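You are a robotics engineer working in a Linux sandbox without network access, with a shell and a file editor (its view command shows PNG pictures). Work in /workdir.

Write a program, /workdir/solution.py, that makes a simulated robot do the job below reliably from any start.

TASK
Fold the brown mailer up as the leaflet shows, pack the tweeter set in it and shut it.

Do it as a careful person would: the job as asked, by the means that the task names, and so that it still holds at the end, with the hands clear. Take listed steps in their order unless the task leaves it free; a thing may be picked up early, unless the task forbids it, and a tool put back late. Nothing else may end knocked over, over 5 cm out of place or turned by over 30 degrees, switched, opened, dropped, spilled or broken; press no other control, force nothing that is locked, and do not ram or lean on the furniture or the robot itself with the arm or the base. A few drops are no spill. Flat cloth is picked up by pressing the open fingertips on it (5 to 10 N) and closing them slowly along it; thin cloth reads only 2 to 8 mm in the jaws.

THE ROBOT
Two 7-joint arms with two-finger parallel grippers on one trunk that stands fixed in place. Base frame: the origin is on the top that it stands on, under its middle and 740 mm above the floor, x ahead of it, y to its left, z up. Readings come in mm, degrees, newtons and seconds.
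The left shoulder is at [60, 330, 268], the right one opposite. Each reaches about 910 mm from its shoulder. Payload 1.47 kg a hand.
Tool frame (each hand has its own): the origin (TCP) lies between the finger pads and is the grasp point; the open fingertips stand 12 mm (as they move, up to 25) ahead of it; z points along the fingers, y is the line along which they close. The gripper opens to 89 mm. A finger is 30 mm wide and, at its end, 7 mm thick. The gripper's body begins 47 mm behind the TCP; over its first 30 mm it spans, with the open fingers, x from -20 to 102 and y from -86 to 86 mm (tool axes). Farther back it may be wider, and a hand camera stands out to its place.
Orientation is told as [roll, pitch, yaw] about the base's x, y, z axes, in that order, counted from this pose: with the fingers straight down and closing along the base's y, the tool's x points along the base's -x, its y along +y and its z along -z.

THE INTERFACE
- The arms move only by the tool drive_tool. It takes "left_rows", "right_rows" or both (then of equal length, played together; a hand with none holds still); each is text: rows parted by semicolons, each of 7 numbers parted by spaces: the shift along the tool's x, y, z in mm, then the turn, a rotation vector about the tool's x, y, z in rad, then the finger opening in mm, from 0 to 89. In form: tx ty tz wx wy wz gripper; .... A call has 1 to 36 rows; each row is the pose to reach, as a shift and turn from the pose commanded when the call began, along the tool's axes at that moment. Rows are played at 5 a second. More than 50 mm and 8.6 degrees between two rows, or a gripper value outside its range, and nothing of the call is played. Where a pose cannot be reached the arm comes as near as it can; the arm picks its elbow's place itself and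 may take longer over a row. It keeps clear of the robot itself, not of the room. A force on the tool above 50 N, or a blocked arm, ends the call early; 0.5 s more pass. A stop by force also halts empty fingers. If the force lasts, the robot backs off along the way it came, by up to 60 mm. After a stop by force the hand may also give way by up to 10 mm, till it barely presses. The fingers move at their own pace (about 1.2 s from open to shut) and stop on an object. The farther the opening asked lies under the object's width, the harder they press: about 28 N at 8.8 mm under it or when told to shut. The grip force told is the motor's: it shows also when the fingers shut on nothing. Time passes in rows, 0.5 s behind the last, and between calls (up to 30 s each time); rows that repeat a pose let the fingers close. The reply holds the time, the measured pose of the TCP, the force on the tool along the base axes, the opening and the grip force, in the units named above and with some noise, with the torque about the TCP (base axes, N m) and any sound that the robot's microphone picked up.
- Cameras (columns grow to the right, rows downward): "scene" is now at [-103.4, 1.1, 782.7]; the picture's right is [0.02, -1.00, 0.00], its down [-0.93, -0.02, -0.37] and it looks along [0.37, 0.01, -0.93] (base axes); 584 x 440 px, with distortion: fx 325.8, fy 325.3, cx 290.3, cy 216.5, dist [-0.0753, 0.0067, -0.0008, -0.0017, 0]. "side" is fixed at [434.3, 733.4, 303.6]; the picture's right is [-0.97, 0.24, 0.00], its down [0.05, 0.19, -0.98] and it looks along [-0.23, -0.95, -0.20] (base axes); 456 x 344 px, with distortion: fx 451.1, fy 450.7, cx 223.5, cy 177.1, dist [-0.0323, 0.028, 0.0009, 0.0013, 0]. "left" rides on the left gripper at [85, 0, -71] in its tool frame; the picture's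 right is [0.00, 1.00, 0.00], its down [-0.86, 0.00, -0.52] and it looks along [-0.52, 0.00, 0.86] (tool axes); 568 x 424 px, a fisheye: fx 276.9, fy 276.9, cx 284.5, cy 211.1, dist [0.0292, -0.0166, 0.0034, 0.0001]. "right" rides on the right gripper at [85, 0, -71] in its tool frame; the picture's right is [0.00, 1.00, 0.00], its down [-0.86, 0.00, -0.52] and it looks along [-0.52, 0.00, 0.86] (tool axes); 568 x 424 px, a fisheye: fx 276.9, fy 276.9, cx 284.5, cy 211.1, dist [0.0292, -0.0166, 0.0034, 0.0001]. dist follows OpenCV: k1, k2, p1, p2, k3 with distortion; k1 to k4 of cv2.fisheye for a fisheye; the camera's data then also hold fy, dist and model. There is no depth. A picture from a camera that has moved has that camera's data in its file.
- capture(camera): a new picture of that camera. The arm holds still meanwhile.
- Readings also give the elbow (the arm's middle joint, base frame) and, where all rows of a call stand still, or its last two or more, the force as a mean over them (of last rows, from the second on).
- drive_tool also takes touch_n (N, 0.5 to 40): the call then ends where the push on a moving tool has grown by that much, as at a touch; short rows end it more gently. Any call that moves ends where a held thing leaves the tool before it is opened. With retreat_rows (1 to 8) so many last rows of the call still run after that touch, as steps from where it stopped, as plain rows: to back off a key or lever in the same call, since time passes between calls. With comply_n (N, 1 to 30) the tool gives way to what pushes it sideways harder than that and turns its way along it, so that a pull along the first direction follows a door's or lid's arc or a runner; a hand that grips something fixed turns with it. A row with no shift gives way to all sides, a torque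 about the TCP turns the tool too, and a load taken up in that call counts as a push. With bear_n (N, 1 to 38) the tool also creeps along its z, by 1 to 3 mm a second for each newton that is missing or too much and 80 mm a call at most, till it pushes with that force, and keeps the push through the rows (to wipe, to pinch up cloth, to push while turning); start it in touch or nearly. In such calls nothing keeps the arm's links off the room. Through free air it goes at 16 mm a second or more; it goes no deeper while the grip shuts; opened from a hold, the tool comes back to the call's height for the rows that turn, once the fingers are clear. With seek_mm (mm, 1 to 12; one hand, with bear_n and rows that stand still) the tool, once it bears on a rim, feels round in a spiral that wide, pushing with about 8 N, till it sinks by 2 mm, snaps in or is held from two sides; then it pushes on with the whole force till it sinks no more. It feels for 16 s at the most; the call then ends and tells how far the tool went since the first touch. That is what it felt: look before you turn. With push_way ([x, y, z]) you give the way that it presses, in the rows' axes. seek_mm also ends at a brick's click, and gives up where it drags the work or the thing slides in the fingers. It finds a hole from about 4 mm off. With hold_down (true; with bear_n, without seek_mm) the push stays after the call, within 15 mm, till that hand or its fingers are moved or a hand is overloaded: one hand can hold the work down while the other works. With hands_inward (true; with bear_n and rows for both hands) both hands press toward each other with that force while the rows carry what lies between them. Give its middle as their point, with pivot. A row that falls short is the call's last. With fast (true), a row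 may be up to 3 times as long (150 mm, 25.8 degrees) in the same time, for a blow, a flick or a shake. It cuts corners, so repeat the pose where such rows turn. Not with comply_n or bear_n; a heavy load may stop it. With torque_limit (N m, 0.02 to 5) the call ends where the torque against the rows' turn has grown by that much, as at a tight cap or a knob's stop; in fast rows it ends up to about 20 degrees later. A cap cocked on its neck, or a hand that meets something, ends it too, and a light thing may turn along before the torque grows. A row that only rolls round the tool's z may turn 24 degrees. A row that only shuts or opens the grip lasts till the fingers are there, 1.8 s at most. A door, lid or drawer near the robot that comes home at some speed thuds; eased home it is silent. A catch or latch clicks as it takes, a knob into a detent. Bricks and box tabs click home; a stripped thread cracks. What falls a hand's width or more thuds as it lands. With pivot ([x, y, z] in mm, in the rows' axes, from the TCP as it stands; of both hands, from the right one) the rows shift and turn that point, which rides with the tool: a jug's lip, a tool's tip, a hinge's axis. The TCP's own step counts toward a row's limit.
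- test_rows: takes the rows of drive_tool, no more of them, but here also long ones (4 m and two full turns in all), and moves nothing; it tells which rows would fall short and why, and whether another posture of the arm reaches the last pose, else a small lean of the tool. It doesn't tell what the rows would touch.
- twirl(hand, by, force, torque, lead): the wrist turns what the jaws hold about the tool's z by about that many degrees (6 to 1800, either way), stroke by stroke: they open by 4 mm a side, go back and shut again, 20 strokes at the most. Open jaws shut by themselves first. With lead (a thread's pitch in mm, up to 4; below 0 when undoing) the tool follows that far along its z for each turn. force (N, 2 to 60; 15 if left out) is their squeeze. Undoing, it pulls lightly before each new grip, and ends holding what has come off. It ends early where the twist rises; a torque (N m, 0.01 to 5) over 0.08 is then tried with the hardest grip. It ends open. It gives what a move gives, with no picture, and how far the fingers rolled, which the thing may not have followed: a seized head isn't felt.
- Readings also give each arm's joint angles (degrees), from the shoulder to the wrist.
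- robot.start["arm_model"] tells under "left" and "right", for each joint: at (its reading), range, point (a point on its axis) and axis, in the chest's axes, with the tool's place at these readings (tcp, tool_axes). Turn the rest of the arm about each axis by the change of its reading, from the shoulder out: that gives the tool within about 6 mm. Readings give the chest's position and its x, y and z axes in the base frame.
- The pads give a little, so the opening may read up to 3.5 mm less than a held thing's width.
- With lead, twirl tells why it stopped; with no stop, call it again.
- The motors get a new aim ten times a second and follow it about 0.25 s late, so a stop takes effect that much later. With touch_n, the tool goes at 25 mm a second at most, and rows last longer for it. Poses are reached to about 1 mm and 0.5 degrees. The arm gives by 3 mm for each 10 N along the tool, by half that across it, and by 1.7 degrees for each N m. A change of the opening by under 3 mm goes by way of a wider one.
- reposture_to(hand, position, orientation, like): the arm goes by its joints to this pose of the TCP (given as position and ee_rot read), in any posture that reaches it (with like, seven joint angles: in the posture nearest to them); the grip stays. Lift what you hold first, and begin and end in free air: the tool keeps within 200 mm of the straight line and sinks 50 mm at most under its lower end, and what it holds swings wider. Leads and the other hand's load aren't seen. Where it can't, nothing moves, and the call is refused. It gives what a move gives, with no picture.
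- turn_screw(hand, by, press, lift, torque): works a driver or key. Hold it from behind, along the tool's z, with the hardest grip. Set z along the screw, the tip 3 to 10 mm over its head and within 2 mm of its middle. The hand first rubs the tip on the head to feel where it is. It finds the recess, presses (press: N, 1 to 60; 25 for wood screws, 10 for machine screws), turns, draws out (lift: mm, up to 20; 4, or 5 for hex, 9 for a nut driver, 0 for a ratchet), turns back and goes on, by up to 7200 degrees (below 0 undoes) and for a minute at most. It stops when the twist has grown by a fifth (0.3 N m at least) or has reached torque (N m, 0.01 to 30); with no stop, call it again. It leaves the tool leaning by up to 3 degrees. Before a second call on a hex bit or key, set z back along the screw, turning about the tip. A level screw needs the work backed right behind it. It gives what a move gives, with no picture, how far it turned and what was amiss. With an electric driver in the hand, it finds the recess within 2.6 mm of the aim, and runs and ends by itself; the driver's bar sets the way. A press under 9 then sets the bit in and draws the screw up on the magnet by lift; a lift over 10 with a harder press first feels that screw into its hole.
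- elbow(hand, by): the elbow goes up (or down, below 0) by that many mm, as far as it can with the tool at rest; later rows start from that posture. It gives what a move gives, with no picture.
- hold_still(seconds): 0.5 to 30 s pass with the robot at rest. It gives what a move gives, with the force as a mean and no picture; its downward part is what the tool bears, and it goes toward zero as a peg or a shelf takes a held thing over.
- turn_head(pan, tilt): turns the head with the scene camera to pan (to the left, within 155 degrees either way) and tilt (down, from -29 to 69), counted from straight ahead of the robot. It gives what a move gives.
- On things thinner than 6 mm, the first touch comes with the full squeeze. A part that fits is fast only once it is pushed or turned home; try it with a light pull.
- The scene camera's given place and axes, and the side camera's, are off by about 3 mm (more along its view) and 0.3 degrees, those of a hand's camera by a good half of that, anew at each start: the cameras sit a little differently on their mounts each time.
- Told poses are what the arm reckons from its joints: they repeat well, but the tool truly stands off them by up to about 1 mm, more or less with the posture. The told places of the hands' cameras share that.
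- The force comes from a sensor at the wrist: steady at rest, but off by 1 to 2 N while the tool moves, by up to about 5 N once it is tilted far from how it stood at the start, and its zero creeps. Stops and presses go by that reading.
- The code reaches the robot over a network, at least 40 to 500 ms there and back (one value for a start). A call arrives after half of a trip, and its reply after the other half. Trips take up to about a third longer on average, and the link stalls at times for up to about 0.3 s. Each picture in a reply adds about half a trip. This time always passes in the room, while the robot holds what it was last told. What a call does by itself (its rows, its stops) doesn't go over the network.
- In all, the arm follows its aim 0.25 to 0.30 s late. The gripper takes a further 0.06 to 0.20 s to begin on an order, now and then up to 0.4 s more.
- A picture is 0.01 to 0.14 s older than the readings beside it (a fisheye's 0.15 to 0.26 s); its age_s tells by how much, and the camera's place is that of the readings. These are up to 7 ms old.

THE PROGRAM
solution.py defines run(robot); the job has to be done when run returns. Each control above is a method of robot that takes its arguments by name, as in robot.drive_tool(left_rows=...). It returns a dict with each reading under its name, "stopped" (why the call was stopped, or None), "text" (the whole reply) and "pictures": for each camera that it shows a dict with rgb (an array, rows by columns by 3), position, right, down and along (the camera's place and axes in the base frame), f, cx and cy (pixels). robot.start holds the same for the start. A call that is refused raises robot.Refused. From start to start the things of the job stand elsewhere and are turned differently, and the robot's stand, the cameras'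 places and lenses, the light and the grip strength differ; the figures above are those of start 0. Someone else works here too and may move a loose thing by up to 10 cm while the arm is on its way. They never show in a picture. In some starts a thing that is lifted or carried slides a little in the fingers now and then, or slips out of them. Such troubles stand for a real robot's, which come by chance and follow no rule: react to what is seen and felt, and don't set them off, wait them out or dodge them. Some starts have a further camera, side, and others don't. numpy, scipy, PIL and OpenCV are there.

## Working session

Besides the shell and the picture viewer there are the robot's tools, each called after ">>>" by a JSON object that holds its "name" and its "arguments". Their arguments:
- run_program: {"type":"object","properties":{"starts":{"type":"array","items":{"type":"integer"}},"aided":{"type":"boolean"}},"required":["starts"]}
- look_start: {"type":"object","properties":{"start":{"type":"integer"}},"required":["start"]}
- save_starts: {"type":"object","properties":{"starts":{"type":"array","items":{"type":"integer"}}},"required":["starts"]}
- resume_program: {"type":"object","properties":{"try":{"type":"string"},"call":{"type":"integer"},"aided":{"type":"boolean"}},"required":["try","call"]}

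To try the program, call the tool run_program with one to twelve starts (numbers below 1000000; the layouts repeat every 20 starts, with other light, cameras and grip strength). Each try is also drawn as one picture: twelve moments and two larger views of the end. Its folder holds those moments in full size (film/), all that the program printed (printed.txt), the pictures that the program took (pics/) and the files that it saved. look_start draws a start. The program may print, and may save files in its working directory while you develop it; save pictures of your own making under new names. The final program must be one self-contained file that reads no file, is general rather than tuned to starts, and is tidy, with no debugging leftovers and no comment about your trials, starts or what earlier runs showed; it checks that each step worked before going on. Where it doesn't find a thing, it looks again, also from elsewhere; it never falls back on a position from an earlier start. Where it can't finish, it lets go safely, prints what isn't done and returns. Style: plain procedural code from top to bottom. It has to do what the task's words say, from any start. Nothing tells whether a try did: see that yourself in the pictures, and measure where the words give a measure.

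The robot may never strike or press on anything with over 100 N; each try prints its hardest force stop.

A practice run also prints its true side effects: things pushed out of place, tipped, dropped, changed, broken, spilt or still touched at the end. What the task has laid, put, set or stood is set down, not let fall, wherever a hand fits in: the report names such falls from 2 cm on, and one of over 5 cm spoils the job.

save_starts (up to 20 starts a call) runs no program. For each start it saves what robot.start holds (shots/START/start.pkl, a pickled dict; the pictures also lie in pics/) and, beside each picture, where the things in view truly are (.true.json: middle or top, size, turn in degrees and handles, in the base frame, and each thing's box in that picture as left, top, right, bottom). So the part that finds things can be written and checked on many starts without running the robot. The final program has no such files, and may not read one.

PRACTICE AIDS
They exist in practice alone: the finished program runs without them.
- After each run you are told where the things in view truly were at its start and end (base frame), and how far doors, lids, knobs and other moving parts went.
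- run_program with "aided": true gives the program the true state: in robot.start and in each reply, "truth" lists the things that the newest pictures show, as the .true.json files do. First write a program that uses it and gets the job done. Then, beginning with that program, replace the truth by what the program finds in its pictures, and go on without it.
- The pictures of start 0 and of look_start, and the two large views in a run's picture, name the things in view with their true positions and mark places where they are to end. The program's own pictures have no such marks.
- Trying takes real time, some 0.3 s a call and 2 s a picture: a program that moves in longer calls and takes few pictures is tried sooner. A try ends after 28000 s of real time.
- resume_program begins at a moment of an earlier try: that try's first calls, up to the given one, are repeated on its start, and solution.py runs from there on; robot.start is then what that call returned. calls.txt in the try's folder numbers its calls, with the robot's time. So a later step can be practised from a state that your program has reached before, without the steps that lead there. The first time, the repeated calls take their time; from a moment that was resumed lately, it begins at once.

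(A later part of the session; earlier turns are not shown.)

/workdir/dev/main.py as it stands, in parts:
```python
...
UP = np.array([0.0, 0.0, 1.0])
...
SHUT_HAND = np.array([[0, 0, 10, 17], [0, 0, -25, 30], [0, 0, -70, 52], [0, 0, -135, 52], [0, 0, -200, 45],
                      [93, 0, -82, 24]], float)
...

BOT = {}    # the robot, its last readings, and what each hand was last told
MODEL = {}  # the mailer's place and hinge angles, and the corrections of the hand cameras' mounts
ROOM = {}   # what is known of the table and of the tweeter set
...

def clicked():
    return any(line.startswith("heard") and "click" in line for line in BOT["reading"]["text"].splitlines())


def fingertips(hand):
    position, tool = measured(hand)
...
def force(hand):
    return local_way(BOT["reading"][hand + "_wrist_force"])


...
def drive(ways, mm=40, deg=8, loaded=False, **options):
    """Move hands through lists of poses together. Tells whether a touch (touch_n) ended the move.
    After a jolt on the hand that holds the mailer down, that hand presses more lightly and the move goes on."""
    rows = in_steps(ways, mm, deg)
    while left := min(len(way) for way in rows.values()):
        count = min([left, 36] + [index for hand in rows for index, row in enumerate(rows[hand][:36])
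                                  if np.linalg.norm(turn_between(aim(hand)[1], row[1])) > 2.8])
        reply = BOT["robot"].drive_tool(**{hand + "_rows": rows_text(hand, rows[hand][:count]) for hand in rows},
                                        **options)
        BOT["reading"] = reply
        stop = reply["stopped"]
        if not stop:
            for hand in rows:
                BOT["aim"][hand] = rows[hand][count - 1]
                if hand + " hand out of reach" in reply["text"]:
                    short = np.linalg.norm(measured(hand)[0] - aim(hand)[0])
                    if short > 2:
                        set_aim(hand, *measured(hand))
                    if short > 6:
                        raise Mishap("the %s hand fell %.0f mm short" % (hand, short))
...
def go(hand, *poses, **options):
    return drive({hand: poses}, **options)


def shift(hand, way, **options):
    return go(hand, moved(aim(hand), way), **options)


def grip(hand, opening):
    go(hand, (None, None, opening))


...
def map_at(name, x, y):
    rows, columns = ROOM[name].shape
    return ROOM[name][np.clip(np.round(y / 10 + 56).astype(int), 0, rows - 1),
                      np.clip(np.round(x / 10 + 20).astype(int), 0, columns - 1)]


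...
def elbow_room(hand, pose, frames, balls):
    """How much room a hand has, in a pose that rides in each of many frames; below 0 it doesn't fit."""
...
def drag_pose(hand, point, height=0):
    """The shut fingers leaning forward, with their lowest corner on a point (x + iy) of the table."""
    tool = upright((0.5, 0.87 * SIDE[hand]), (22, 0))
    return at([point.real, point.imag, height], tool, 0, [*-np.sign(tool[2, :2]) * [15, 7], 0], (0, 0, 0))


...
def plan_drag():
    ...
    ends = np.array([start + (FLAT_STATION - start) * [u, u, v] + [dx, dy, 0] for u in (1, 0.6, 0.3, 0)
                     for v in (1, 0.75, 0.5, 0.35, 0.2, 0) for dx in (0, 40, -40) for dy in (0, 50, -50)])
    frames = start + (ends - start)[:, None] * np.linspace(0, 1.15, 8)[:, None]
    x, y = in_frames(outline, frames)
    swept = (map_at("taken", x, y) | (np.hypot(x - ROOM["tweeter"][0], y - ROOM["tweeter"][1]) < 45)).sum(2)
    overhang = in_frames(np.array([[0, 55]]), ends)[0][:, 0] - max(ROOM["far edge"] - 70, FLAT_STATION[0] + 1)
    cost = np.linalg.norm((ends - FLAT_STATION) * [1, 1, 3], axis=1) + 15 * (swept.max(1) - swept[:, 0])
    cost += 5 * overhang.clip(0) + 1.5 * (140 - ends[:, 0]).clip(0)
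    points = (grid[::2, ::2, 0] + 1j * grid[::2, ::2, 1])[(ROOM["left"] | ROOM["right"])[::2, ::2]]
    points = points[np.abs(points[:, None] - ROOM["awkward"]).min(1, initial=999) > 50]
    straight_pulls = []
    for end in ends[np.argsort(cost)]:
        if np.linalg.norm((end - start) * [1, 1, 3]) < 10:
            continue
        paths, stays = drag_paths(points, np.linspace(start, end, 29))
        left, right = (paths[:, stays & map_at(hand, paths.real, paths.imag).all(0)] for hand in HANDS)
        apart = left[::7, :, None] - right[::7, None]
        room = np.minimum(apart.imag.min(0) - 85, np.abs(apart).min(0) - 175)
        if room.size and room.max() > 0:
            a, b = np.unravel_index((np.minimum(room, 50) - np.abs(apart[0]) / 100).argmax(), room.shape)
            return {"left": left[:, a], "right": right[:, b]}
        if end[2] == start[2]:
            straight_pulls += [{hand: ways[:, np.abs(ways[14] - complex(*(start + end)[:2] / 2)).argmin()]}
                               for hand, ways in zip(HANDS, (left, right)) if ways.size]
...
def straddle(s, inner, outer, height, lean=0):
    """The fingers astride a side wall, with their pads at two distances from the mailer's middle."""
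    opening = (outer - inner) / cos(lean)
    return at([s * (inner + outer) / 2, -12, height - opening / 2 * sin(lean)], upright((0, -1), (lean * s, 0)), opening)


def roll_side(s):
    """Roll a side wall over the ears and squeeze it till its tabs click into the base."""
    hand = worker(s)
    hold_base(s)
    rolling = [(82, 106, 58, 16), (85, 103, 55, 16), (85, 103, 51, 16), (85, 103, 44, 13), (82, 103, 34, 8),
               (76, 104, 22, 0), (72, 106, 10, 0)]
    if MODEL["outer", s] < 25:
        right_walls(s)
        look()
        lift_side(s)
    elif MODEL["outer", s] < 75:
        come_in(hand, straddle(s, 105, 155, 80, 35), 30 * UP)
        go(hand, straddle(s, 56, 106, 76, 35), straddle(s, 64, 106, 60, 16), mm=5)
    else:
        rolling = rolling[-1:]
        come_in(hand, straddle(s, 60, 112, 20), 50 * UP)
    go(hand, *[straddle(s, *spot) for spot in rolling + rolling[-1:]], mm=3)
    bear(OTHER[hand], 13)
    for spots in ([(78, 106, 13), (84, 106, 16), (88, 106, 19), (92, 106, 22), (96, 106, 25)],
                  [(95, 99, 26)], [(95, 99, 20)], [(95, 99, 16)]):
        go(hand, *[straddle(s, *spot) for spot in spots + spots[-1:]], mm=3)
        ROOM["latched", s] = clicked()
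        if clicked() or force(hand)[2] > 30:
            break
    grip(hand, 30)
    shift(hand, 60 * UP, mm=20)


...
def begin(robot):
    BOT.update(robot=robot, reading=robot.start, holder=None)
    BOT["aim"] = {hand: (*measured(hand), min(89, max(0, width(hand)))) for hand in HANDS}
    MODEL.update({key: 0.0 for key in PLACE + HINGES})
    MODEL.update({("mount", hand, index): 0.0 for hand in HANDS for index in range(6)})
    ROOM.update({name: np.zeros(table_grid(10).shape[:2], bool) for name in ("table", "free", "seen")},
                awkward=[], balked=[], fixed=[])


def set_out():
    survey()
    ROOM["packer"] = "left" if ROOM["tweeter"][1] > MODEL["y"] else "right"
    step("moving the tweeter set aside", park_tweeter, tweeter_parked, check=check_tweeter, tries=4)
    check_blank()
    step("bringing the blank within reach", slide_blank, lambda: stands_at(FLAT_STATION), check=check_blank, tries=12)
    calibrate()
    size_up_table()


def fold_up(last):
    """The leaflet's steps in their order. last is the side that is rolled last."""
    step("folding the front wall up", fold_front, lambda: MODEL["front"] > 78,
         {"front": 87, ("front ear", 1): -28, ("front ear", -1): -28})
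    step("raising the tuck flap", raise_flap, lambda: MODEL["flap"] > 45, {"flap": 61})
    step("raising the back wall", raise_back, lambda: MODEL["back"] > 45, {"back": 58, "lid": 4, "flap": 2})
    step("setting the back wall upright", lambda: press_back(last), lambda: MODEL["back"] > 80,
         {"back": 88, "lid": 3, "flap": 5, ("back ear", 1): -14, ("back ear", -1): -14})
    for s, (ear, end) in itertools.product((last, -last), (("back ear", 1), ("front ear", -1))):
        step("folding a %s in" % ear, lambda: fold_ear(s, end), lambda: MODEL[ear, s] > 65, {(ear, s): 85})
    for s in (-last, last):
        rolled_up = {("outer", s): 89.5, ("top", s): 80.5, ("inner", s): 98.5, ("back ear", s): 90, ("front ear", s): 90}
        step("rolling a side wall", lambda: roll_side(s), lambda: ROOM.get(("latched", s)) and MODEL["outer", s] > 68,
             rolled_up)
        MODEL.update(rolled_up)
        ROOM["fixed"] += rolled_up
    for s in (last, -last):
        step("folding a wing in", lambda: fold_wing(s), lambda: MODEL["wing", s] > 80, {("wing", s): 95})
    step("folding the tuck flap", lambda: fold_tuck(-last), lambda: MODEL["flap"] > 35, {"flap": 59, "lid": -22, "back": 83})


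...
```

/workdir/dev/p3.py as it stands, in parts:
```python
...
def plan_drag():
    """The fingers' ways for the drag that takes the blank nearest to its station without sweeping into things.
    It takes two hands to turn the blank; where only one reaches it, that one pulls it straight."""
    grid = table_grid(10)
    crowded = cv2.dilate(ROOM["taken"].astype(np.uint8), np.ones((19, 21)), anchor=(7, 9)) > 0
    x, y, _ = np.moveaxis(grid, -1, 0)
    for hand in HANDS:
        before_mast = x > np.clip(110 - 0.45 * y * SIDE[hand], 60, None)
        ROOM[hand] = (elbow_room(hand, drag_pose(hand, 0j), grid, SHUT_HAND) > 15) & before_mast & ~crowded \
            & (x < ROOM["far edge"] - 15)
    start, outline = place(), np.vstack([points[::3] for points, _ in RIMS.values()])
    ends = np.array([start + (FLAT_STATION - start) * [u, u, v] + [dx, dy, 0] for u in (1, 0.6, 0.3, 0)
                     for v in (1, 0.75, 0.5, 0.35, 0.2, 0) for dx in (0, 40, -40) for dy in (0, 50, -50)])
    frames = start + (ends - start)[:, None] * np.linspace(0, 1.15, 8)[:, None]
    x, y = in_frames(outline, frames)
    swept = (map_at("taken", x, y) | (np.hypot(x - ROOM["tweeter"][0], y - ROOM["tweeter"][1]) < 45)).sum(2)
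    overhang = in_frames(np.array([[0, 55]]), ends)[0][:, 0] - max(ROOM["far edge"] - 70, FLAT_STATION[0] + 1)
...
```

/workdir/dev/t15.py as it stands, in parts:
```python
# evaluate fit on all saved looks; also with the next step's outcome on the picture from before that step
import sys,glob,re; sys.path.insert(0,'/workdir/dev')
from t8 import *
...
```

```bash
cd /workdir; python3 dev/t6.py 1 0.7 > /tmp/t6_15.txt; sed -i 's/grid, SHUT_HAND) > 15) & before_mast/grid, SHUT_HAND) > 35) \& before_mast/' dev/p3.py; dev/mk; python3 dev/t6.py 1 0.7 > /tmp/t6_35.txt; paste -d'\n' /tmp/t6_15.txt /tmp/t6_35.txt | cut -c1-200 | awk 'NR%2==1{a=$0;next}{x=a; y=$0; sub(/ [0-9.]+s$/,"",x); sub(/ [0-9.]+s$/,"",y); if(x!=y){print "A",a; print "B",$0}}'; grep -c FAIL /tmp/t6_*.txt
```

```text
A 0 [ 227. -166. 115.] [ 208. -145. 58.] [ 208. -145. 14.] [ 208. -145. 0.] 0.2s
B 0 [ 227. -166. 115.] [ 176. -103. 58.] [ 235. -128. 14.] [ 208. -145. 0.] 0.2s
A 0 [ 227. -166. 115.] [ 214. -151. 75.] [ 238. -147. 36.] [ 217. -146. 11.] [ 211. -145. 3.] 0.3s
B 0 [ 227. -166. 115.] [ 191. -122. 75.] [ 203. -138. 49.] [ 206. -108. 15.] [ 208. -134. 4.] 0.4s
A 1 [ 199. -104. 103.] [ 204. -129. 52.] [ 207. -138. 0.] 0.2s
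B 1 [ 199. -104. 103.] [204. -79. 52.] [205. -99. 13.] [ 208. -145. 0.] 0.2s
A 1 [ 199. -104. 103.] [ 203. -121. 67.] [ 204. -126. 32.] [ 207. -139. 10.] [ 208. -143. 3.] 0.2s
B 1 [ 199. -104. 103.] [203. -86. 67.] [206. -92. 32.] [ 208. -129. 10.] [ 208. -140. 3.] 0.3s
A 2 [ 188. -150. 104.] [194. -98. 52.] [ 202. -126. 13.] [ 208. -145. 0.] 0.2s
B 2 [ 188. -150. 104.] [168. -95. 68.] [192. -75. 17.] [ 208. -145. 0.] 0.3s
A 2 [ 188. -150. 104.] [ 192. -114. 68.] [ 196. -120. 32.] [ 204. -138. 10.] [ 207. -143. 3.] 0.3s
B 2 [ 188. -150. 104.] [ 174. -112. 79.] [ 181. -119. 51.] [192. -95. 24.] [ 203. -130. 7.] [ 207. -140. 2.] 0.5s
A 3 [140. -47. 106.] [ 160. -126. 69.] [168. -95. 17.] [ 208. -145. 0.] 0.3s
B 3 [140. -47. 106.] [140. -47. 69.] [ 181. -106. 34.] [ 189. -118. 9.] [ 208. -145. 0.] 0.4s
A 3 [140. -47. 106.] [ 154. -103. 80.] [ 182. -103. 52.] [ 193. -120. 25.] [ 204. -138. 7.] [ 207. -143. 2.] 0.4s
B 3 [140. -47. 106.] [140. -47. 80.] [141. -53. 52.] [169. -92. 34.] [ 205. -103. 16.] [ 207. -132. 5.] 0.5s
A 4 [ 279. -168. 80.] [ 229. -152. 38.] [ 214. -147. 11.] [ 210. -146. 3.] 0.1s
B 4 [ 279. -168. 80.] [ 229. -152. 38.] [ 201. -152. 11.] [ 206. -147. 3.] 0.1s
A 5 [ 239. -241. 71.] [ 239. -191. 18.] [ 208. -145. 0.] 0.1s
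B 5 [ 239. -241. 71.] [ 208. -145. 36.] [ 208. -145. 9.] [ 208. -145. 0.] 0.2s
A 5 [ 239. -241. 71.] [ 239. -206. 34.] [ 217. -163. 10.] [ 211. -150. 3.] 0.1s
B 5 [ 239. -241. 71.] [ 217. -174. 46.] [ 211. -154. 22.] [ 209. -148. 7.] [ 208. -146. 2.] 0.2s
A 6 [ 216. -187. 79.] [ 208. -145. 20.] [ 208. -145. 0.] 0.1s
B 6 [ 216. -187. 79.] [ 208. -145. 40.] [ 208. -145. 10.] [ 208. -145. 0.] 0.2s
A 6 [ 216. -187. 79.] [ 210. -158. 38.] [ 209. -149. 11.] [ 208. -146. 3.] 0.1s
B 6 [ 216. -187. 79.] [ 210. -158. 51.] [ 210. -123. 15.] [ 209. -138. 5.] 0.2s
A 7 [ 246. -151. 79.] [ 208. -145. 20.] [ 208. -145. 0.] 0.1s
B 7 [ 246. -151. 79.] [ 235. -149. 20.] [ 208. -145. 0.] 0.1s
A 7 [ 246. -151. 79.] [ 219. -147. 38.] [ 211. -146. 11.] [ 209. -145. 3.] 0.1s
B 7 [ 246. -151. 79.] [ 238. -150. 38.] [ 217. -146. 11.] [ 211. -145. 3.] 0.1s
A 8 [182. -96. 61.] [ 238. -125. 15.] [ 208. -145. 0.] 0.1s
B 8 [182. -96. 61.] [ 190. -111. 15.] [ 208. -145. 0.] 0.1s
A 8 [182. -96. 61.] [ 221. -117. 29.] [ 212. -136. 9.] [ 209. -142. 3.] 0.1s
B 8 [182. -96. 61.] [ 187. -106. 29.] [ 202. -133. 14.] [ 206. -142. 4.] 0.1s
A 9 [ 218. -128. 109.] [ 208. -145. 54.] [ 208. -145. 14.] [ 208. -145. 0.] 0.2s
B 9 [ 218. -128. 109.] [208. -95. 54.] [208. -95. 0.] [ 208. -145. 0.] 0.2s
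A 9 [ 218. -128. 109.] [ 211. -140. 71.] [ 209. -143. 34.] [ 208. -145. 10.] [ 208. -145. 3.] 0.3s
B 9 [ 218. -128. 109.] [ 211. -105. 71.] [ 210. -113. 34.] [ 209. -127. 10.] [ 208. -139. 3.] 0.3s
A 10 [ 244. -150. 95.] [ 208. -145. 48.] [ 208. -145. 12.] [ 208. -145. 0.] 0.2s
B 10 [ 244. -150. 95.] [ 208. -145. 48.] [208. -95. 12.] [ 208. -145. 0.] 0.2s
A 10 [ 244. -150. 95.] [ 219. -146. 62.] [ 211. -145. 29.] [ 209. -145. 9.] [ 208. -145. 3.] 0.2s
B 10 [ 244. -150. 95.] [ 219. -146. 62.] [ 214. -111. 29.] [ 210. -135. 9.] [ 209. -142. 3.] 0.2s
A 11 [ 211. -103. 53.] [ 210. -116. 0.] [ 208. -145. 0.] 0.1s
B 11 [ 211. -103. 53.] [ 209. -128. 13.] [ 208. -145. 0.] 0.1s
A 11 [ 211. -103. 53.] [ 210. -112. 16.] [ 209. -135. 5.] 0.0s
B 11 [ 211. -103. 53.] [ 210. -121. 25.] [ 209. -138. 8.] [ 208. -143. 2.] 0.1s
A 12 [ 186. -151. 68.] [193. -99. 17.] [ 208. -145. 0.] 0.1s
B 12 [ 186. -151. 68.] [168. -95. 17.] [ 208. -145. 0.] 0.1s
A 12 [ 186. -151. 68.] [ 191. -115. 32.] [ 203. -136. 10.] [ 206. -142. 3.] 0.1s
B 12 [ 186. -151. 68.] [ 173. -112. 32.] [ 209. -119. 15.] [ 208. -137. 5.] 0.2s
A 13 [ 176. -135. 76.] [186. -88. 19.] [ 208. -145. 0.] 0.1s
B 13 [ 176. -135. 76.] [ 176. -135. 38.] [ 216. -135. 10.] [ 208. -145. 0.] 0.2s
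A 13 [ 176. -135. 76.] [ 183. -102. 36.] [ 200. -132. 17.] [ 206. -141. 5.] [ 207. -144. 2.] 0.2s
B 13 [ 176. -135. 76.] [ 176. -135. 49.] [ 189. -104. 23.] [ 202. -133. 7.] [ 206. -141. 2.] 0.3s
A 14 [258. -87. 60.] [ 208. -145. 0.] 0.0s
B 14 [258. -87. 60.] [ 248. -145. 0.] [ 208. -145. 0.] 0.1s
A 14 [258. -87. 60.] [ 223. -128. 18.] [ 212. -140. 5.] [ 209. -143. 2.] 0.1s
B 14 [258. -87. 60.] [ 251. -128. 18.] [ 221. -140. 5.] [ 212. -143. 2.] 0.1s
A 15 [ 35. 170. -91.] ONE[140.+180.j 213. -35.j] [ 97. -13. -91.] [123. -92. -73.] [ 149. -158. -36.] [ 224. -150. 0.] [ 208. -145. 0.] 0.6s
B 15 [ 35. 170. -91.] ONE[160.+160.j 174. -4.j] [ 46. 30. -91.] ONE[160.+80.j 225.-96.j] [ 101. -120. -91.] [ 125. -135. -91.] [ 135. -141. -91.] [ 117. -142. -91.] [ 132. -144. -91.] [ 114. -144. -91.]
A 15 [ 35. 170. -91.] ONE[140.+180.j 213. -35.j] [ 78. 42. -91.] [ 77. 3. -78.] [105. -63. -59.] [133. -98. -28.] [ 177. -143. -8.] [ 190. -144. -3.] [ 197. -144. -1.] 0.7s
B 15 [ 35. 170. -91.] ONE[160.+160.j 174. -4.j] [ 43. 72. -91.] ONE[100.+120.j 145. +63.j] [ 70. 38. -91.] [ 71. -0. -91.] [ 71. -35. -78.] [100. -58. -59.] [128. -93. -38.] [ 161. -115. -18.] [ 194. -1
A 16 [ 87. 169. -88.] [ 87. 119. -88.] [ 83. 40. -88.] [ 81. -16. -57.] [ 119. -104. -29.] [ 208. -145. 0.] 0.5s
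B 16 [ 87. 169. -88.] ONE[160.+160.j 156. -4.j] [ 83. 30. -88.] [ 81. -23. -70.] [117. -96. -46.] [ 184. -161. -11.] [ 199. -151. 0.] 0.6s
A 16 [ 87. 169. -88.] [ 87. 134. -88.] [ 84. 75. -88.] [ 82. 29. -76.] [ 82. -6. -49.] [107. -99. -23.] [ 178. -131. -7.] [ 190. -137. -2.] [ 198. -140. -1.] 0.6s
B 16 [ 87. 169. -88.] ONE[160.+160.j 156. -4.j] [ 84. 72. -88.] [ 82. 61. -88.] [ 81. 53. -76.] [ 80. -24. -65.] [105. -75. -42.] [ 149. -104. -20.] [ 190. -133. -6.] [ 198. -138. -2.] 0.9s
A 17 [239. -21. 84.] [208. -95. 21.] [ 208. -145. 0.] 0.1s
B 17 [239. -21. 84.] [239. -71. 21.] [ 208. -145. 0.] 0.1s
A 17 [239. -21. 84.] [217. -73. 40.] [ 211. -123. 12.] [ 209. -139. 4.] 0.1s
B 17 [239. -21. 84.] [239. -56. 40.] [ 217. -118. 12.] [ 211. -137. 4.] 0.1s
A 18 [ 239. -101. 127.] [ 208. -145. 64.] [ 208. -145. 16.] [ 208. -145. 0.] 0.2s
B 18 [ 239. -101. 127.] [208. -95. 64.] [ 208. -110. 16.] [ 208. -145. 0.] 0.3s
A 18 [ 239. -101. 127.] [ 217. -132. 83.] [ 213. -137. 39.] [ 210. -143. 12.] [ 208. -144. 4.] 0.3s
B 18 [ 239. -101. 127.] [217. -97. 83.] [ 215. -107. 39.] [ 212. -123. 12.] [ 209. -138. 4.] 0.3s
A 19 [147. -83. 100.] [165. -52. 50.] [168. -95. 12.] [ 208. -145. 0.] 0.2s
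B 19 [147. -83. 100.] [147. -33. 65.] [165. -67. 32.] [ 191. -114. 8.] [ 208. -145. 0.] 0.4s
A 19 [147. -83. 100.] [160. -61. 65.] [160. -61. 31.] [ 194. -120. 15.] [ 204. -137. 4.] 0.3s
B 19 [147. -83. 100.] [147. -48. 76.] [145. -54. 49.] [171. -92. 37.] [ 199. -127. 24.] [ 205. -140. 7.] [ 207. -143. 2.] 0.5s
/tmp/t6_15.txt:0
/tmp/t6_35.txt:0
```

```bash
cd /workdir; cat dev/p2.py
```

```text
# ---------------------------------------------------------------- seeing

def project(view, points, model=MODEL):
    """Pixels of base frame points in a hand's fisheye picture."""
    mount = np.array([model["mount", view["hand"], index] for index in range(6)])
    turn = cv2.Rodrigues(np.radians(mount[3:]))[0] @ np.array([view["right"], view["down"], view["along"]])
    x, y, z = np.moveaxis((points - np.asarray(view["position"])) @ turn.T + mount[:3], -1, 0)
    radius = np.hypot(x, y) + 1e-9
    angle = np.minimum(np.arctan2(radius, z), 1.6)
    scale = angle * np.polyval([*view["dist"][3::-1], 1], angle ** 2) / radius
    return np.stack([x * scale * view["f"] + view["cx"], y * scale * view["fy"] + view["cy"]], -1)


def sample(image, pixels):
    pixels = pixels.astype(np.float32)
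    return cv2.remap(image, pixels[..., 0], pixels[..., 1], cv2.INTER_LINEAR)


def read_view(picture, hand, other_pose):
    """Sort a picture's pixels into card, table and other background; the hands count as none of them."""
    rgb = cv2.GaussianBlur(picture["rgb"].astype(np.float32), (0, 0), 0.8)
    rows, columns = rgb.shape[:2]
    gripper_white = rgb[-14:, 2 * columns // 5:3 * columns // 5].mean((0, 1))
    rgb *= gripper_white.mean() / gripper_white
    total = rgb.sum(2)
    view = dict(picture, hand=hand, white=rgb.min(2), brown=(rgb[..., 0] - rgb[..., 2]) / (total + 30))
    unhidden = np.ones((rows, columns), np.uint8)
    unhidden[-55:] = 0
    for x, y, z, radius in np.vstack([SHUT_HAND[2:], [[0, 0, -100, 55], [0, 0, -260, 60]]]):
        centre = other_pose[0] + other_pose[1] @ [x, y, z]
        distance = np.linalg.norm(centre - view["position"])
        cv2.circle(unhidden, [int(v) for v in project(view, centre)], int(1.2 * view["f"] * radius / distance), 0, -1)
    card = view["brown"] > 0.06
    table = (rgb[..., 1] - rgb[..., 0]) / (total + 30) > 0.04
    light = (total > 0.9 * np.median(total[table | card])) & (unhidden > 0) & ~card
    view["table"] = (table & (total > 0.6 * np.median(total[table]))).astype(np.float32)
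    view["known"] = (unhidden & (total > 15)).astype(np.float32)
    view["behind"] = (table | light).astype(np.float32)
    view["vote"] = card - view["behind"]
    return view


def capture(hand):
    return read_view(BOT["robot"].capture(camera=hand)["pictures"][hand], hand, measured(OTHER[hand]))


def rim(model):
    """Points on the panels' rims on both faces of the card, and points a little further along the rims."""
    frames = panel_frames(model)
    points = np.concatenate([np.array([points + 1.5 * UP, points - 1.5 * UP, points + 1.5 * UP + ways])
                             @ frames[name][0].T + frames[name][1] for name, (points, ways) in RIMS.items()], axis=1)
    return points @ rot("z", model["yaw"]).T + [model["x"], model["y"], 0]


def silhouette(view, pixels):
    mask = np.zeros(view["vote"].shape, np.uint8)
    for face in np.round(pixels[:2] * 16).astype(np.int32):
        for outline in np.split(face, RIM_ENDS):
            cv2.fillPoly(mask, [outline], 1, shift=4)
    return mask


def overlap(views, model):
    points = rim(model)[:2]
    return sum(view["vote"][silhouette(view, project(view, points, model)) > 0].sum() for view in views)


def search(views, spread):
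    """Move the model step by step to where its silhouette covers the most card and the least background."""
    start = dict(MODEL)

    def merit(model):
        return overlap(views, model) - 40 * sum(((model[key] - start[key]) / size) ** 2 for key, size in spread.items())

    best = merit(MODEL)
    for share in (1, 0.5, 1, 0.25, 0.5, 0.12):
        for key, size in spread.items():
            for step in (size * share, -size * share):
                while abs(step) > 0.7 and (trial := merit({**MODEL, key: MODEL[key] + step})) > best:
                    MODEL[key] += step
                    best = trial
    return best


def edge_marks(view, reach):
    """For the rim points on the silhouette: (face, index, outward normal, the card's edge nearby), and their count."""
    pixels = project(view, rim(MODEL))
    mask = cv2.morphologyEx(silhouette(view, pixels), cv2.MORPH_CLOSE, np.ones((3, 3))).astype(np.float32)
    normal = (pixels[2] - pixels[0])[:, ::-1] * [1, -1]
    normal /= np.linalg.norm(normal, axis=1, keepdims=True) + 1e-9

    def across(image, origin, distances):
        return sample(image, origin[:, None] + normal[:, None] * np.asarray(distances)[:, None])

    sides = across(mask, (pixels[0] + pixels[1]) / 2, [-3, 3])
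    normal[sides[:, 1] > sides[:, 0]] *= -1
    face = (((pixels[1] - pixels[0]) * normal).sum(1) > 0).astype(int)
    index = np.arange(len(face))
    origin = pixels[face, index]
    inside, near, far = across(mask, origin, [-2, 1.8, 4.5]).T
    in_sight = np.abs(across(view["vote"], origin, [-3, 3])).min(1) > 0.5
    outermost = (inside > 0.5) & (near < 0.5) & (far < 0.5) & in_sight
    offsets = np.arange(-reach, reach + 0.1, 0.25)
    drop = across(view["brown"], origin, offsets - 1) - across(view["brown"], origin, offsets + 1)
    drop *= (across(view["vote"], origin, offsets - 2) > 0.5) & (across(view["behind"], origin, offsets + 2) > 0.5)
    offset = offsets[np.argmax(drop * (1 - 0.2 * np.abs(offsets) / reach), axis=1)]
    found = outermost & (drop.max(1) > 0.03)
    return (face[found], index[found], normal[found], (origin + normal * offset[:, None])[found]), outermost.sum()


def refine(views, spread, start):
    """Fit the model to the card's edges. Tells the share of the silhouette in sight that then lies on an edge."""
    keys, sizes = list(spread), np.array(list(spread.values()), float)
    for reach in (7, 5, 3, 3):
        marks, counts = zip(*(edge_marks(view, reach) for view in views))

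        def misses(model):
            points = rim(model)
            return np.concatenate([((project(view, points[face, index], model) - edge) * normal).sum(1)
                                   for view, (face, index, normal, edge) in zip(views, marks)])

        miss = misses(MODEL)
        slopes = np.column_stack([(misses({**MODEL, key: MODEL[key] + 0.05}) - miss) / 0.05 for key in keys])
        astray = np.array([MODEL[key] - start[key] for key in keys])
        step = np.zeros(len(keys))
        for _ in range(5):
            weighted = slopes.T / (1 + ((miss + slopes @ step) / (reach / 4)) ** 2)
            step = -np.linalg.solve(weighted @ slopes + np.diag(4 / sizes ** 2), weighted @ miss + 4 * astray / sizes ** 2)
        for key, change in zip(keys, step):
            MODEL[key] += change
    return (np.abs(miss + slopes @ step) < 1.5).sum() / max(sum(counts), 60)


def table_grid(step, height=0):
    """Points above the table, with x along the columns and y along the rows."""
    return np.stack(np.meshgrid(np.arange(-200, 600, step), np.arange(-560, 560, step), [height]), -1)[:, :, 0]


def find_blank(views):
    """Search the whole table for the flat blank."""
    grid = table_grid(5)
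    votes = np.pad(sum(sample(view["vote"], project(view, grid)) for view in views).clip(-1, 1), 56)
    best = (-np.inf,)
    for yaw in range(-180, 180, 4):
        shape = np.zeros((113, 113), np.float32)
        for *_, outline in PANELS.values():
            cv2.fillPoly(shape, [np.round(outline @ rot("z", yaw)[:2, :2].T / 5 + 56).astype(np.int32)], 1)
        _, score, _, (column, row) = cv2.minMaxLoc(cv2.matchTemplate(votes, shape, cv2.TM_CCORR))
        best = max(best, (score, *grid[row, column, :2], yaw))
    MODEL.update(zip(PLACE, map(float, best[1:])))
    return refine(views, {"x": 10, "y": 10, "yaw": 4}, dict(MODEL))


def fit(views, outcome, trust):
    """Bring the model up to date. outcome gives the angles meant for the hinges that were worked, and trust
    tips the scales for or against it where the pictures show little of them."""
    before = dict(MODEL)
    loose = {"x": 8, "y": 8, "yaw": 3, **dict.fromkeys(outcome, 12)}
    options = []
    best = before
    for share in (1, 0.6, 0.25, 0, 1) if outcome else (0,):
        start = {**before, **{name: before[name] + (angle - before[name]) * share for name, angle in outcome.items()}}
        MODEL.update(start, **{key: best[key] for key in PLACE})
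        options.append((search(views, loose) + trust * share, start, dict(MODEL)))
        _, start, best = max(options, key=lambda option: option[0])
    MODEL.update(best)
    spread = {**{name: 4 for name in HINGES if abs(MODEL[name]) > 1 and name not in ROOM["fixed"]}, **loose}
    if refine(views, spread, start) > 0.6:
        return True
    MODEL.update(start)
    spread = {**{key: 3 * size for key, size in spread.items()}, "x": 40, "y": 40, "yaw": 12}
    search(views, spread)
    return refine(views, spread, start) > 0.45


def look(outcome=None, trust=250):
    """Look at the mailer from the hands' rests, and also from the front once it has its lid away from the robot.
    A hand that holds it stays where it is."""
    holder, views, before = BOT["holder"], [], dict(MODEL)
    if not holder:
        withdraw()
    for hand in [OTHER[holder]] if holder else HANDS:
        if MODEL["yaw"] < -60:
            travel(hand, at([-170 * SIDE[hand], -15, 250], upright((0, -1)), 89, frame=side_station(-SIDE[hand])))
            views.append(capture(hand))
        rest(hand)
        views.append(capture(hand))
    if not fit(views, outcome or {}, trust) and holder:
        MODEL.update(before)
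        withdraw()
        look(outcome, trust)
        raise Mishap("the mailer couldn't be made out beside the hand that held it")


def note_table(views):
    """Map what stands on the table, apart from the robot's own posts."""
    grid = table_grid(10)
    for view in views:
        pixels = project(view, grid)
        ROOM["table"] |= sample(view["table"], pixels) > 0.5
        ROOM["seen"] |= sample(view["known"], pixels) > 0.5
    under_blank = np.zeros(grid.shape[:2], np.uint8)
    for outline in np.split(rim(MODEL)[0, :, :2] - grid[0, 0, :2], RIM_ENDS):
        cv2.fillPoly(under_blank, [np.round(outline / 10).astype(np.int32)], 1)
    ROOM["free"] |= ROOM["table"] | (cv2.dilate(under_blank, np.ones((3, 3))) > 0)
    table = grid[cv2.erode(ROOM["table"].astype(np.uint8), np.ones((3, 3))) > 0]
    ROOM["far edge"] = table[:, 0].max() + 10
    taken = (grid >= table.min(0)).all(2) & (grid <= table.max(0)).all(2) & ROOM["seen"] & ~ROOM["free"]
    for x, y, radius, _ in POSTS:
        taken &= np.hypot(grid[..., 0] - x, grid[..., 1] - y) > radius + 25
    ROOM["taken"] = cv2.morphologyEx(taken.astype(np.uint8), cv2.MORPH_OPEN, np.ones((3, 3))) > 0


def map_at(name, x, y):
    rows, columns = ROOM[name].shape
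    return ROOM[name][np.clip(np.round(y / 10 + 56).astype(int), 0, rows - 1),
                      np.clip(np.round(x / 10 + 20).astype(int), 0, columns - 1)]


def match_tweeter(views, centre, size, step, yaws, height):
    """The best match of the tweeter set's face (white, with two black discs) as (score, x, y, yaw)."""
    x, y = np.meshgrid(np.arange(-72, 72.1, step), np.arange(-33, 33.1, step))
    face = np.where((np.abs(x) < 66) & (np.abs(y) < 27.5), 1, 0.2) * (np.hypot(np.abs(x) - 33, y) > 25.5)
    best = (-1.0, 0, 0, 0)
    for yaw in yaws:
        ticks = np.arange(-size - 72, size + 72, step)
        grid = np.stack(np.meshgrid(ticks, ticks, [height]), -1)[:, :, 0] @ rot("z", yaw).T + [*centre, 0]
        for view in views:
            scores = cv2.matchTemplate(np.sqrt(sample(view["white"], project(view, grid)) + 5),
                                       face.astype(np.float32), cv2.TM_CCOEFF_NORMED)
            _, score, _, (column, row) = cv2.minMaxLoc(scores)
            spot = grid[row, column] + rot("z", yaw) @ [72, 33, 0]
            best = max(best, (score, spot[0], spot[1], yaw))
    return best


def find_tweeter(views, centre=(160, 0), size=460, height=30):
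    """The tweeter set's place (x, y, yaw) within size of a centre, or None."""
    _, x, y, yaw = match_tweeter(views, centre, size, 3, range(-90, 90, 8), height)
    score, x, y, yaw = match_tweeter(views, (x, y), 10, 1, range(yaw - 7, yaw + 8), height)
    return np.array([x, y, yaw]) if score > 0.6 else None
```

```bash
cd /workdir; python3 - <<'E'
import sys; sys.path.insert(0,'/workdir/dev'); from ed import *
sub('p3','''        ROOM[hand] = (elbow_room(hand, drag_pose(hand, 0j), grid, SHUT_HAND) > 35) & before_mast & ~crowded \\
            & (x < ROOM["far edge"] - 15)
''','''        allowed = before_mast & ~crowded & (x < ROOM["far edge"] - 15)
        ROOM[hand] = elbow_room(hand, drag_pose(hand, 0j), grid, SHUT_HAND) * allowed
''')
sub('p3','''[(ROOM["left"] | ROOM["right"])[::2, ::2]]''','''[np.maximum(ROOM["left"], ROOM["right"])[::2, ::2] > 15]''')
sub('p3','''    for end in ends[np.argsort(cost)]:
        if np''','''    for index in np.argsort(np.r_[cost, cost + 100]):
        end, margin = ends[index % len(ends)], 35 if index < len(ends) else 15
        if np''')
sub('p3','''stays & map_at(hand, paths.real, paths.imag).all(0)]''','''stays & (map_at(hand, paths.real, paths.imag).min(0) > margin)]''')
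E
dev/mk; python3 dev/t6.py 1 0.7 1.2 | cut -c1-220 | awk '$1==15||$1==16||$1==3||$1==19||$1==14||$1==17|| /FAIL/ {print; next} {n=gsub(/\[/,"["); printf "%s:%d ", $1, n-1}'
```

```text
0:3 0:4 0:3 1:3 1:4 1:2 2:3 2:5 2:4 3 [140. -47. 106.] [140. -47. 69.] [ 181. -106. 34.] [ 189. -118. 9.] [ 208. -145. 0.] 0.4s
3 [140. -47. 106.] [140. -47. 80.] [141. -53. 52.] [169. -92. 34.] [ 205. -103. 16.] [ 207. -132. 5.] 0.6s
3 [140. -47. 106.] [140. -47. 61.] [189. -58. 6.] [ 212. -162. -1.] [ 207. -142. 0.] 0.4s
4:2 4:3 4:2 5:3 5:4 5:3 6:3 6:3 6:3 7:2 7:3 7:2 8:2 8:3 8:2 9:3 9:4 9:3 10:3 10:4 10:2 11:2 11:3 11:2 12:2 12:3 12:3 13:3 13:4 13:3 14 [258. -87. 60.] [ 248. -145. 0.] [ 208. -145. 0.] 0.1s
14 [258. -87. 60.] [ 251. -128. 18.] [ 221. -140. 5.] [ 212. -143. 2.] 0.1s
14 [258. -87. 60.] [ 246. -157. -12.] [ 200. -143. 2.] 0.1s
15 [ 35. 170. -91.] ONE[160.+160.j 174. -4.j] [ 46. 30. -91.] [ 86. -20. -73.] [119. -45. -47.] [ 146. -125. -24.] [ 183. -137. 0.] [ 198. -142. 0.] 1.2s
15 [ 35. 170. -91.] ONE[160.+160.j 174. -4.j] [ 43. 72. -91.] ONE[100.+120.j 145. +63.j] [ 70. 38. -91.] [ 71. -0. -91.] [ 71. -35. -78.] [100. -58. -59.] [128. -93. -38.] [ 161. -115. -18.] [ 194. -136. -9.] [ 200. -140
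15 [ 35. 170. -91.] ONE[160.+160.j 174. -4.j] [ 49. 3. -91.] [106. -51. -69.] [ 154. -111. -28.] [ 219. -152. 6.] [ 206. -144. -1.] 1.0s
16 [ 87. 169. -88.] [ 87. 119. -88.] [ 83. 40. -88.] [ 81. -16. -70.] [117. -93. -46.] [ 184. -159. -11.] [ 199. -151. 0.] 1.0s
16 [ 87. 169. -88.] [ 87. 134. -88.] [ 84. 75. -88.] [ 82. 64. -88.] [ 81. 55. -76.] [ 79. -22. -65.] [106. -83. -49.] [ 134. -118. -32.] [ 186. -137. -10.] [ 195. -140. -3.] [ 201. -142. -1.] 1.4s
16 [ 87. 169. -88.] [ 87. 109. -88.] [ 87. 49. -88.] [ 83. -81. -88.] [ 83. -141. -67.] [ 83. -141. -51.] [ 176. -142. -20.] [ 214. -146. 4.] 1.4s
17 [239. -21. 84.] [239. -71. 21.] [ 208. -145. 0.] 0.1s
17 [239. -21. 84.] [239. -56. 40.] [ 217. -118. 12.] [ 211. -137. 4.] 0.1s
17 [239. -21. 84.] [239. -81. 8.] [ 202. -158. -2.] [ 209. -142. 0.] 0.1s
18:3 18:4 18:3 19 [147. -83. 100.] [147. -33. 65.] [165. -67. 32.] [ 191. -114. 8.] [ 208. -145. 0.] 0.4s
19 [147. -83. 100.] [147. -48. 76.] [145. -54. 49.] [171. -92. 37.] [ 199. -127. 24.] [ 205. -140. 7.] [ 207. -143. 2.] 0.6s
19 [147. -83. 100.] [147. -23. 58.] [ 191. -111. 34.] [ 203. -135. 3.] 0.4s
```

```bash
cd /workdir; python3 - <<'E'
import sys; sys.path.insert(0,'/workdir/dev'); from ed import *
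sub('p3','''    for index in np.argsort(np.r_[cost, cost + 100]):
        end, margin''','''    cramped = cost + (100 if start[0] > 160 else 1)  # the cost of the same drags with the arms close to the robot
    for index in np.argsort(np.r_[cost, cramped]):
        end, margin''')
sub('p9','check=check_blank, tries=12)','check=check_blank, tries=16)')
sub('p4','''    for spots in ([(78, 106, 13), (84, 106, 16), (88, 106, 19), (92, 106, 22), (96, 106, 25)],
                  [(95, 99, 26)], [(95, 99, 20)], [(95, 99, 16)]):
        go(hand, *[straddle(s, *spot) for spot in spots + spots[-1:]], mm=3)
        ROOM["latched", s] = clicked()
        if clicked() or force(hand)[2] > 30:
            break
''','''    squeezing = [(78, 106, 13), (84, 106, 16), (88, 106, 19), (92, 106, 22), (96, 106, 25)]
    for spots in (squeezing, *[[(95, 99, height)] for height in (26, 20, 17, 14.5, 12, 9.5, 7)]):
        go(hand, *[straddle(s, *spot) for spot in spots + spots[-1:]], mm=3)
        ROOM["latched", s] = clicked()
        if clicked() or force(hand)[2] > 28:
            break
''')
sub('p9','''             rolled_up)
''','''             rolled_up, tries=5)
''')
E
dev/mk; python3 dev/t6.py 1 0.7 1.2 | cut -c1-220 | awk '$1==15||$1==16||$1==3||$1==19|| /FAIL/ {print; next} {n=gsub(/\[/,"["); printf "%s:%d ", $1, n-1}'; sed -n 120,200p dev/shim.py; grep -h "click" runs/067_start*/trace.txt | cut -c1-170
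```

```text
0:3 0:4 0:3 1:3 1:4 1:2 2:3 2:5 2:4 3 [140. -47. 106.] [ 160. -126. 69.] [189. -88. 34.] [ 195. -155. 9.] [ 208. -145. 0.] 0.5s
3 [140. -47. 106.] [ 154. -103. 80.] [ 182. -103. 52.] [ 188. -111. 25.] [ 196. -126. 7.] [ 204. -139. 2.] 0.7s
3 [140. -47. 106.] [ 164. -142. 61.] [196. -84. 25.] [ 210. -157. -5.] 0.5s
4:2 4:3 4:2 5:3 5:4 5:3 6:3 6:3 6:3 7:2 7:3 7:2 8:2 8:3 8:2 9:3 9:4 9:3 10:3 10:4 10:2 11:2 11:3 11:2 12:2 12:3 12:3 13:3 13:4 13:3 14:2 14:3 14:2 15 [ 35. 170. -91.] ONE[140.+180.j 213. -35.j] [ 97. -13. -91.] [ 130. -102. -73.] [ 130. -152. -47.] [ 177. -198. -12.] [ 208. -145. 0.] 1.1s
15 [ 35. 170. -91.] ONE[140.+180.j 213. -35.j] [ 78. 42. -91.] [ 77. 3. -78.] [105. -63. -59.] [133. -98. -28.] [ 177. -143. -8.] [ 190. -144. -3.] [ 197. -144. -1.] 1.2s
15 [ 35. 170. -91.] ONE[140.+180.j 213. -35.j] [109. -49. -91.] [ 132. -118. -36.] [ 223. -150. 7.] [ 205. -144. -1.] 0.8s
16 [ 87. 169. -88.] [ 87. 119. -88.] [ 83. 40. -88.] [ 81. -16. -57.] [ 119. -104. -29.] [ 208. -145. 0.] 0.8s
16 [ 87. 169. -88.] [ 87. 134. -88.] [ 84. 75. -88.] [ 82. 29. -76.] [ 82. -6. -49.] [107. -99. -23.] [ 178. -131. -7.] [ 190. -137. -2.] [ 198. -140. -1.] 1.1s
16 [ 87. 169. -88.] [ 87. 109. -88.] [ 83. 18. -67.] [ 128. -101. -39.] [ 205. -177. 8.] [ 209. -139. 1.] 0.7s
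17:2 17:3 17:3 18:3 18:4 18:3 19 [147. -83. 100.] [165. -52. 50.] [ 218. -130. 32.] [ 208. -145. 8.] [ 208. -145. 0.] 0.4s
19 [147. -83. 100.] [160. -61. 65.] [160. -61. 31.] [ 194. -120. 15.] [ 204. -137. 4.] 0.5s
19 [147. -83. 100.] [169. -45. 40.] [ 216. -165. 16.] [ 206. -141. -3.] 0.4s
        else: return f(*a, **kw)
    globals()[name] = wrapped
for _n in ("survey", "check_blank", "calibrate", "size_up_table"): _skippable(_n)
_step = step
def step(what, *a, **kw):
    _STEP[0] += 1
    if _skipping(): return _restore()
    with open("state_%02d.pkl" % _STEP[0], "wb") as f: pickle.dump(dict(step=_STEP[0], n=_N[0], MODEL=MODEL, ROOM=ROOM, aim=BOT["aim"], holder=BOT["holder"]), f)
    _log("== STEP", _STEP[0], what); _TR.write("#%d == STEP %d %s\n" % (_N[0], _STEP[0], what))
    return _step(what, *a, **kw)
_run = run
def run(robot):
    try: _run(_Proxy(robot)); _log("end")
    except Exception: _log(traceback.format_exc()[-900:]); _print(traceback.format_exc()[-300:])
#483 1113.6 roll_side<fold_up R[96.6 -12.2 19. ] F[4.4 -4.6 17.8] g10 !heard: click, click | M=268,42,-89
#572 1310.2 roll_side<fold_up L[-96.9 -11.7 24.7] F[-9.9 -6.2 23.1] g10 !heard: click, click | lt=81 li=100
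#458 993.5 roll_side<fold_up R[96.4 -11.9 21.2] F[7.5 -6.5 21.3] g9 !heard: click, click | ro=90
#549 1180.7 roll_side<fold_up L[-97.5 -11.7 23.6] F[-7.1 -5.4 20.4] g9 !heard: click, click | lt=80 li=101
#511 1117.2 roll_side<fold_up R[96.5 -12.1 21.9] F[3.3 -4.4 10.3] g10 !heard: click, click | M=269,47,-89 rt=80
#634 1382.5 roll_side<fold_up L[-96. -12. 25.1] F[-5.8 -7.1 18.1] g10 !heard: click, click |
#469 966.9 roll_side<fold_up R[96.8 -11.2 19.8] F[6.2 -5.2 16.3] g10 !heard: click, click | ro=90 ri=100
#595 1220.3 roll_side<fold_up L[-95.9 -11.3 20.1] F[-4.1 -5.7 16.9] g10 !heard: click, click | M=268,-46,-90 lo=90
#452 996.7 roll_side<fold_up R[97. -11.5 21.7] F[3.7 -2.3 6.4] g10 !heard: click, click | M=267,47,-90
#539 1185.6 roll_side<fold_up L[-96.9 -11.5 23.5] F[-7.1 -5.9 19.7] g10 !heard: click, click | lo=90 lt=80 li=100
#465 1002.3 roll_side<fold_up R[96.3 -12. 24. ] F[4.2 -5.7 18. ] g9 !heard: click, click | M=267,41,-90
#589 1265.2 roll_side<fold_up L[-97.5 -12.1 25.7] F[0.7 -1.8 2.2] g9 !heard: click, click | M=270,-44,-90 lt=80
#464 1135.5 roll_side<fold_up R[96.2 -12.1 19.3] F[5.1 -6. 18.7] g10 !heard: click, click |
#590 1436.1 roll_side<fold_up L[-96.6 -10.9 20.5] F[-6. -4.4 18.7] g10 !heard: click, click | lo=90
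#471 977.3 roll_side<fold_up R[96.7 -11.7 20.5] F[8.5 -7.7 24.4] g10 !heard: click, click | M=269,44,-89 ro=90
#596 1229.6 roll_side<fold_up L[-96.1 -11.7 20.4] F[-6. -7.5 21.9] g10 !heard: click, click | lo=90
#485 1143.4 roll_side<fold_up R[96.6 -11.4 19.4] F[5.7 -4. 16.7] g10 !heard: click, click |
#615 1441.0 roll_side<fold_up L[-96.1 -11.8 20.3] F[-4.6 -4.8 19.7] g10 !heard: click, click |
#532 1146.3 roll_side<fold_up R[95.9 -11.6 19.9] F[3.8 -6. 16.7] g10 !heard: click, click | M=267,39,-89
#691 1483.2 roll_side<fold_up L[-96.1 -12.3 19.5] F[-5.1 -6.1 19.2] g10 !heard: click, click |
#501 1089.2 roll_side<fold_up R[96.4 -10.7 20. ] F[3.2 -4.1 13.3] g10 !heard: click, click |
#627 1359.2 roll_side<fold_up L[-96.3 -12.2 21.3] F[-1.1 -2.2 5.8] g10 !heard: click, click | M=270,-43,-90
#486 1062.5 roll_side<fold_up R[97.5 -11.5 22.1] F[8.6 -6.4 21.5] g10 !heard: click, click | M=270,47,-89 rt=80 ri=100
#572 1245.3 roll_side<fold_up L[-97.8 -11.6 25.7] F[-3.4 0.1 1.2] g10 !heard: click, click | M=271,-47,-90 lt=80 li=101
```

```bash
cd /workdir; python3 - <<'E'
import sys; sys.path.insert(0,'/workdir/dev'); from ed import *
sub('p1','''def clicked():
    return any(line.startswith("heard") and "click" in line for line in BOT["reading"]["text"].splitlines())


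''','')
sub('p1','''        BOT["reading"] = reply
        stop''','''        BOT["reading"] = reply
        BOT["clicks"] += sum(line.count("click") for line in reply["text"].splitlines() if line.startswith("heard"))
        stop''')
sub('p1','''BOT = {}    # the robot, its last readings, and what each hand was last told''','''BOT = {}    # the robot, its last readings, the clicks heard, and what each hand was last told''')
sub('p9','holder=None)','holder=None, clicks=0)')
sub('p4','''    squeezing = [(78''','''    heard = BOT["clicks"]
    squeezing = [(78''')
sub('p4','''        ROOM["latched", s] = clicked()
        if clicked() or force(hand)[2] > 28:
            break
    grip(hand, 30)
    shift(hand, 60 * UP, mm=20)
''','''        if BOT["clicks"] > heard + 1 or force(hand)[2] > 28:
            break
    grip(hand, 30)
    shift(hand, 60 * UP, mm=20)
    ROOM["latched", s] = BOT["clicks"] > heard
''')
E
grep -n "clicked" dev/*.py | grep -v "^dev/good\|^dev/main" | head; dev/mk
```

```text
dev/x1.py:14:            go(hand, straddle(s, *spot), straddle(s, *spot), mm=3); show(clicked())
dev/x1.py:15:            if clicked(): break
```

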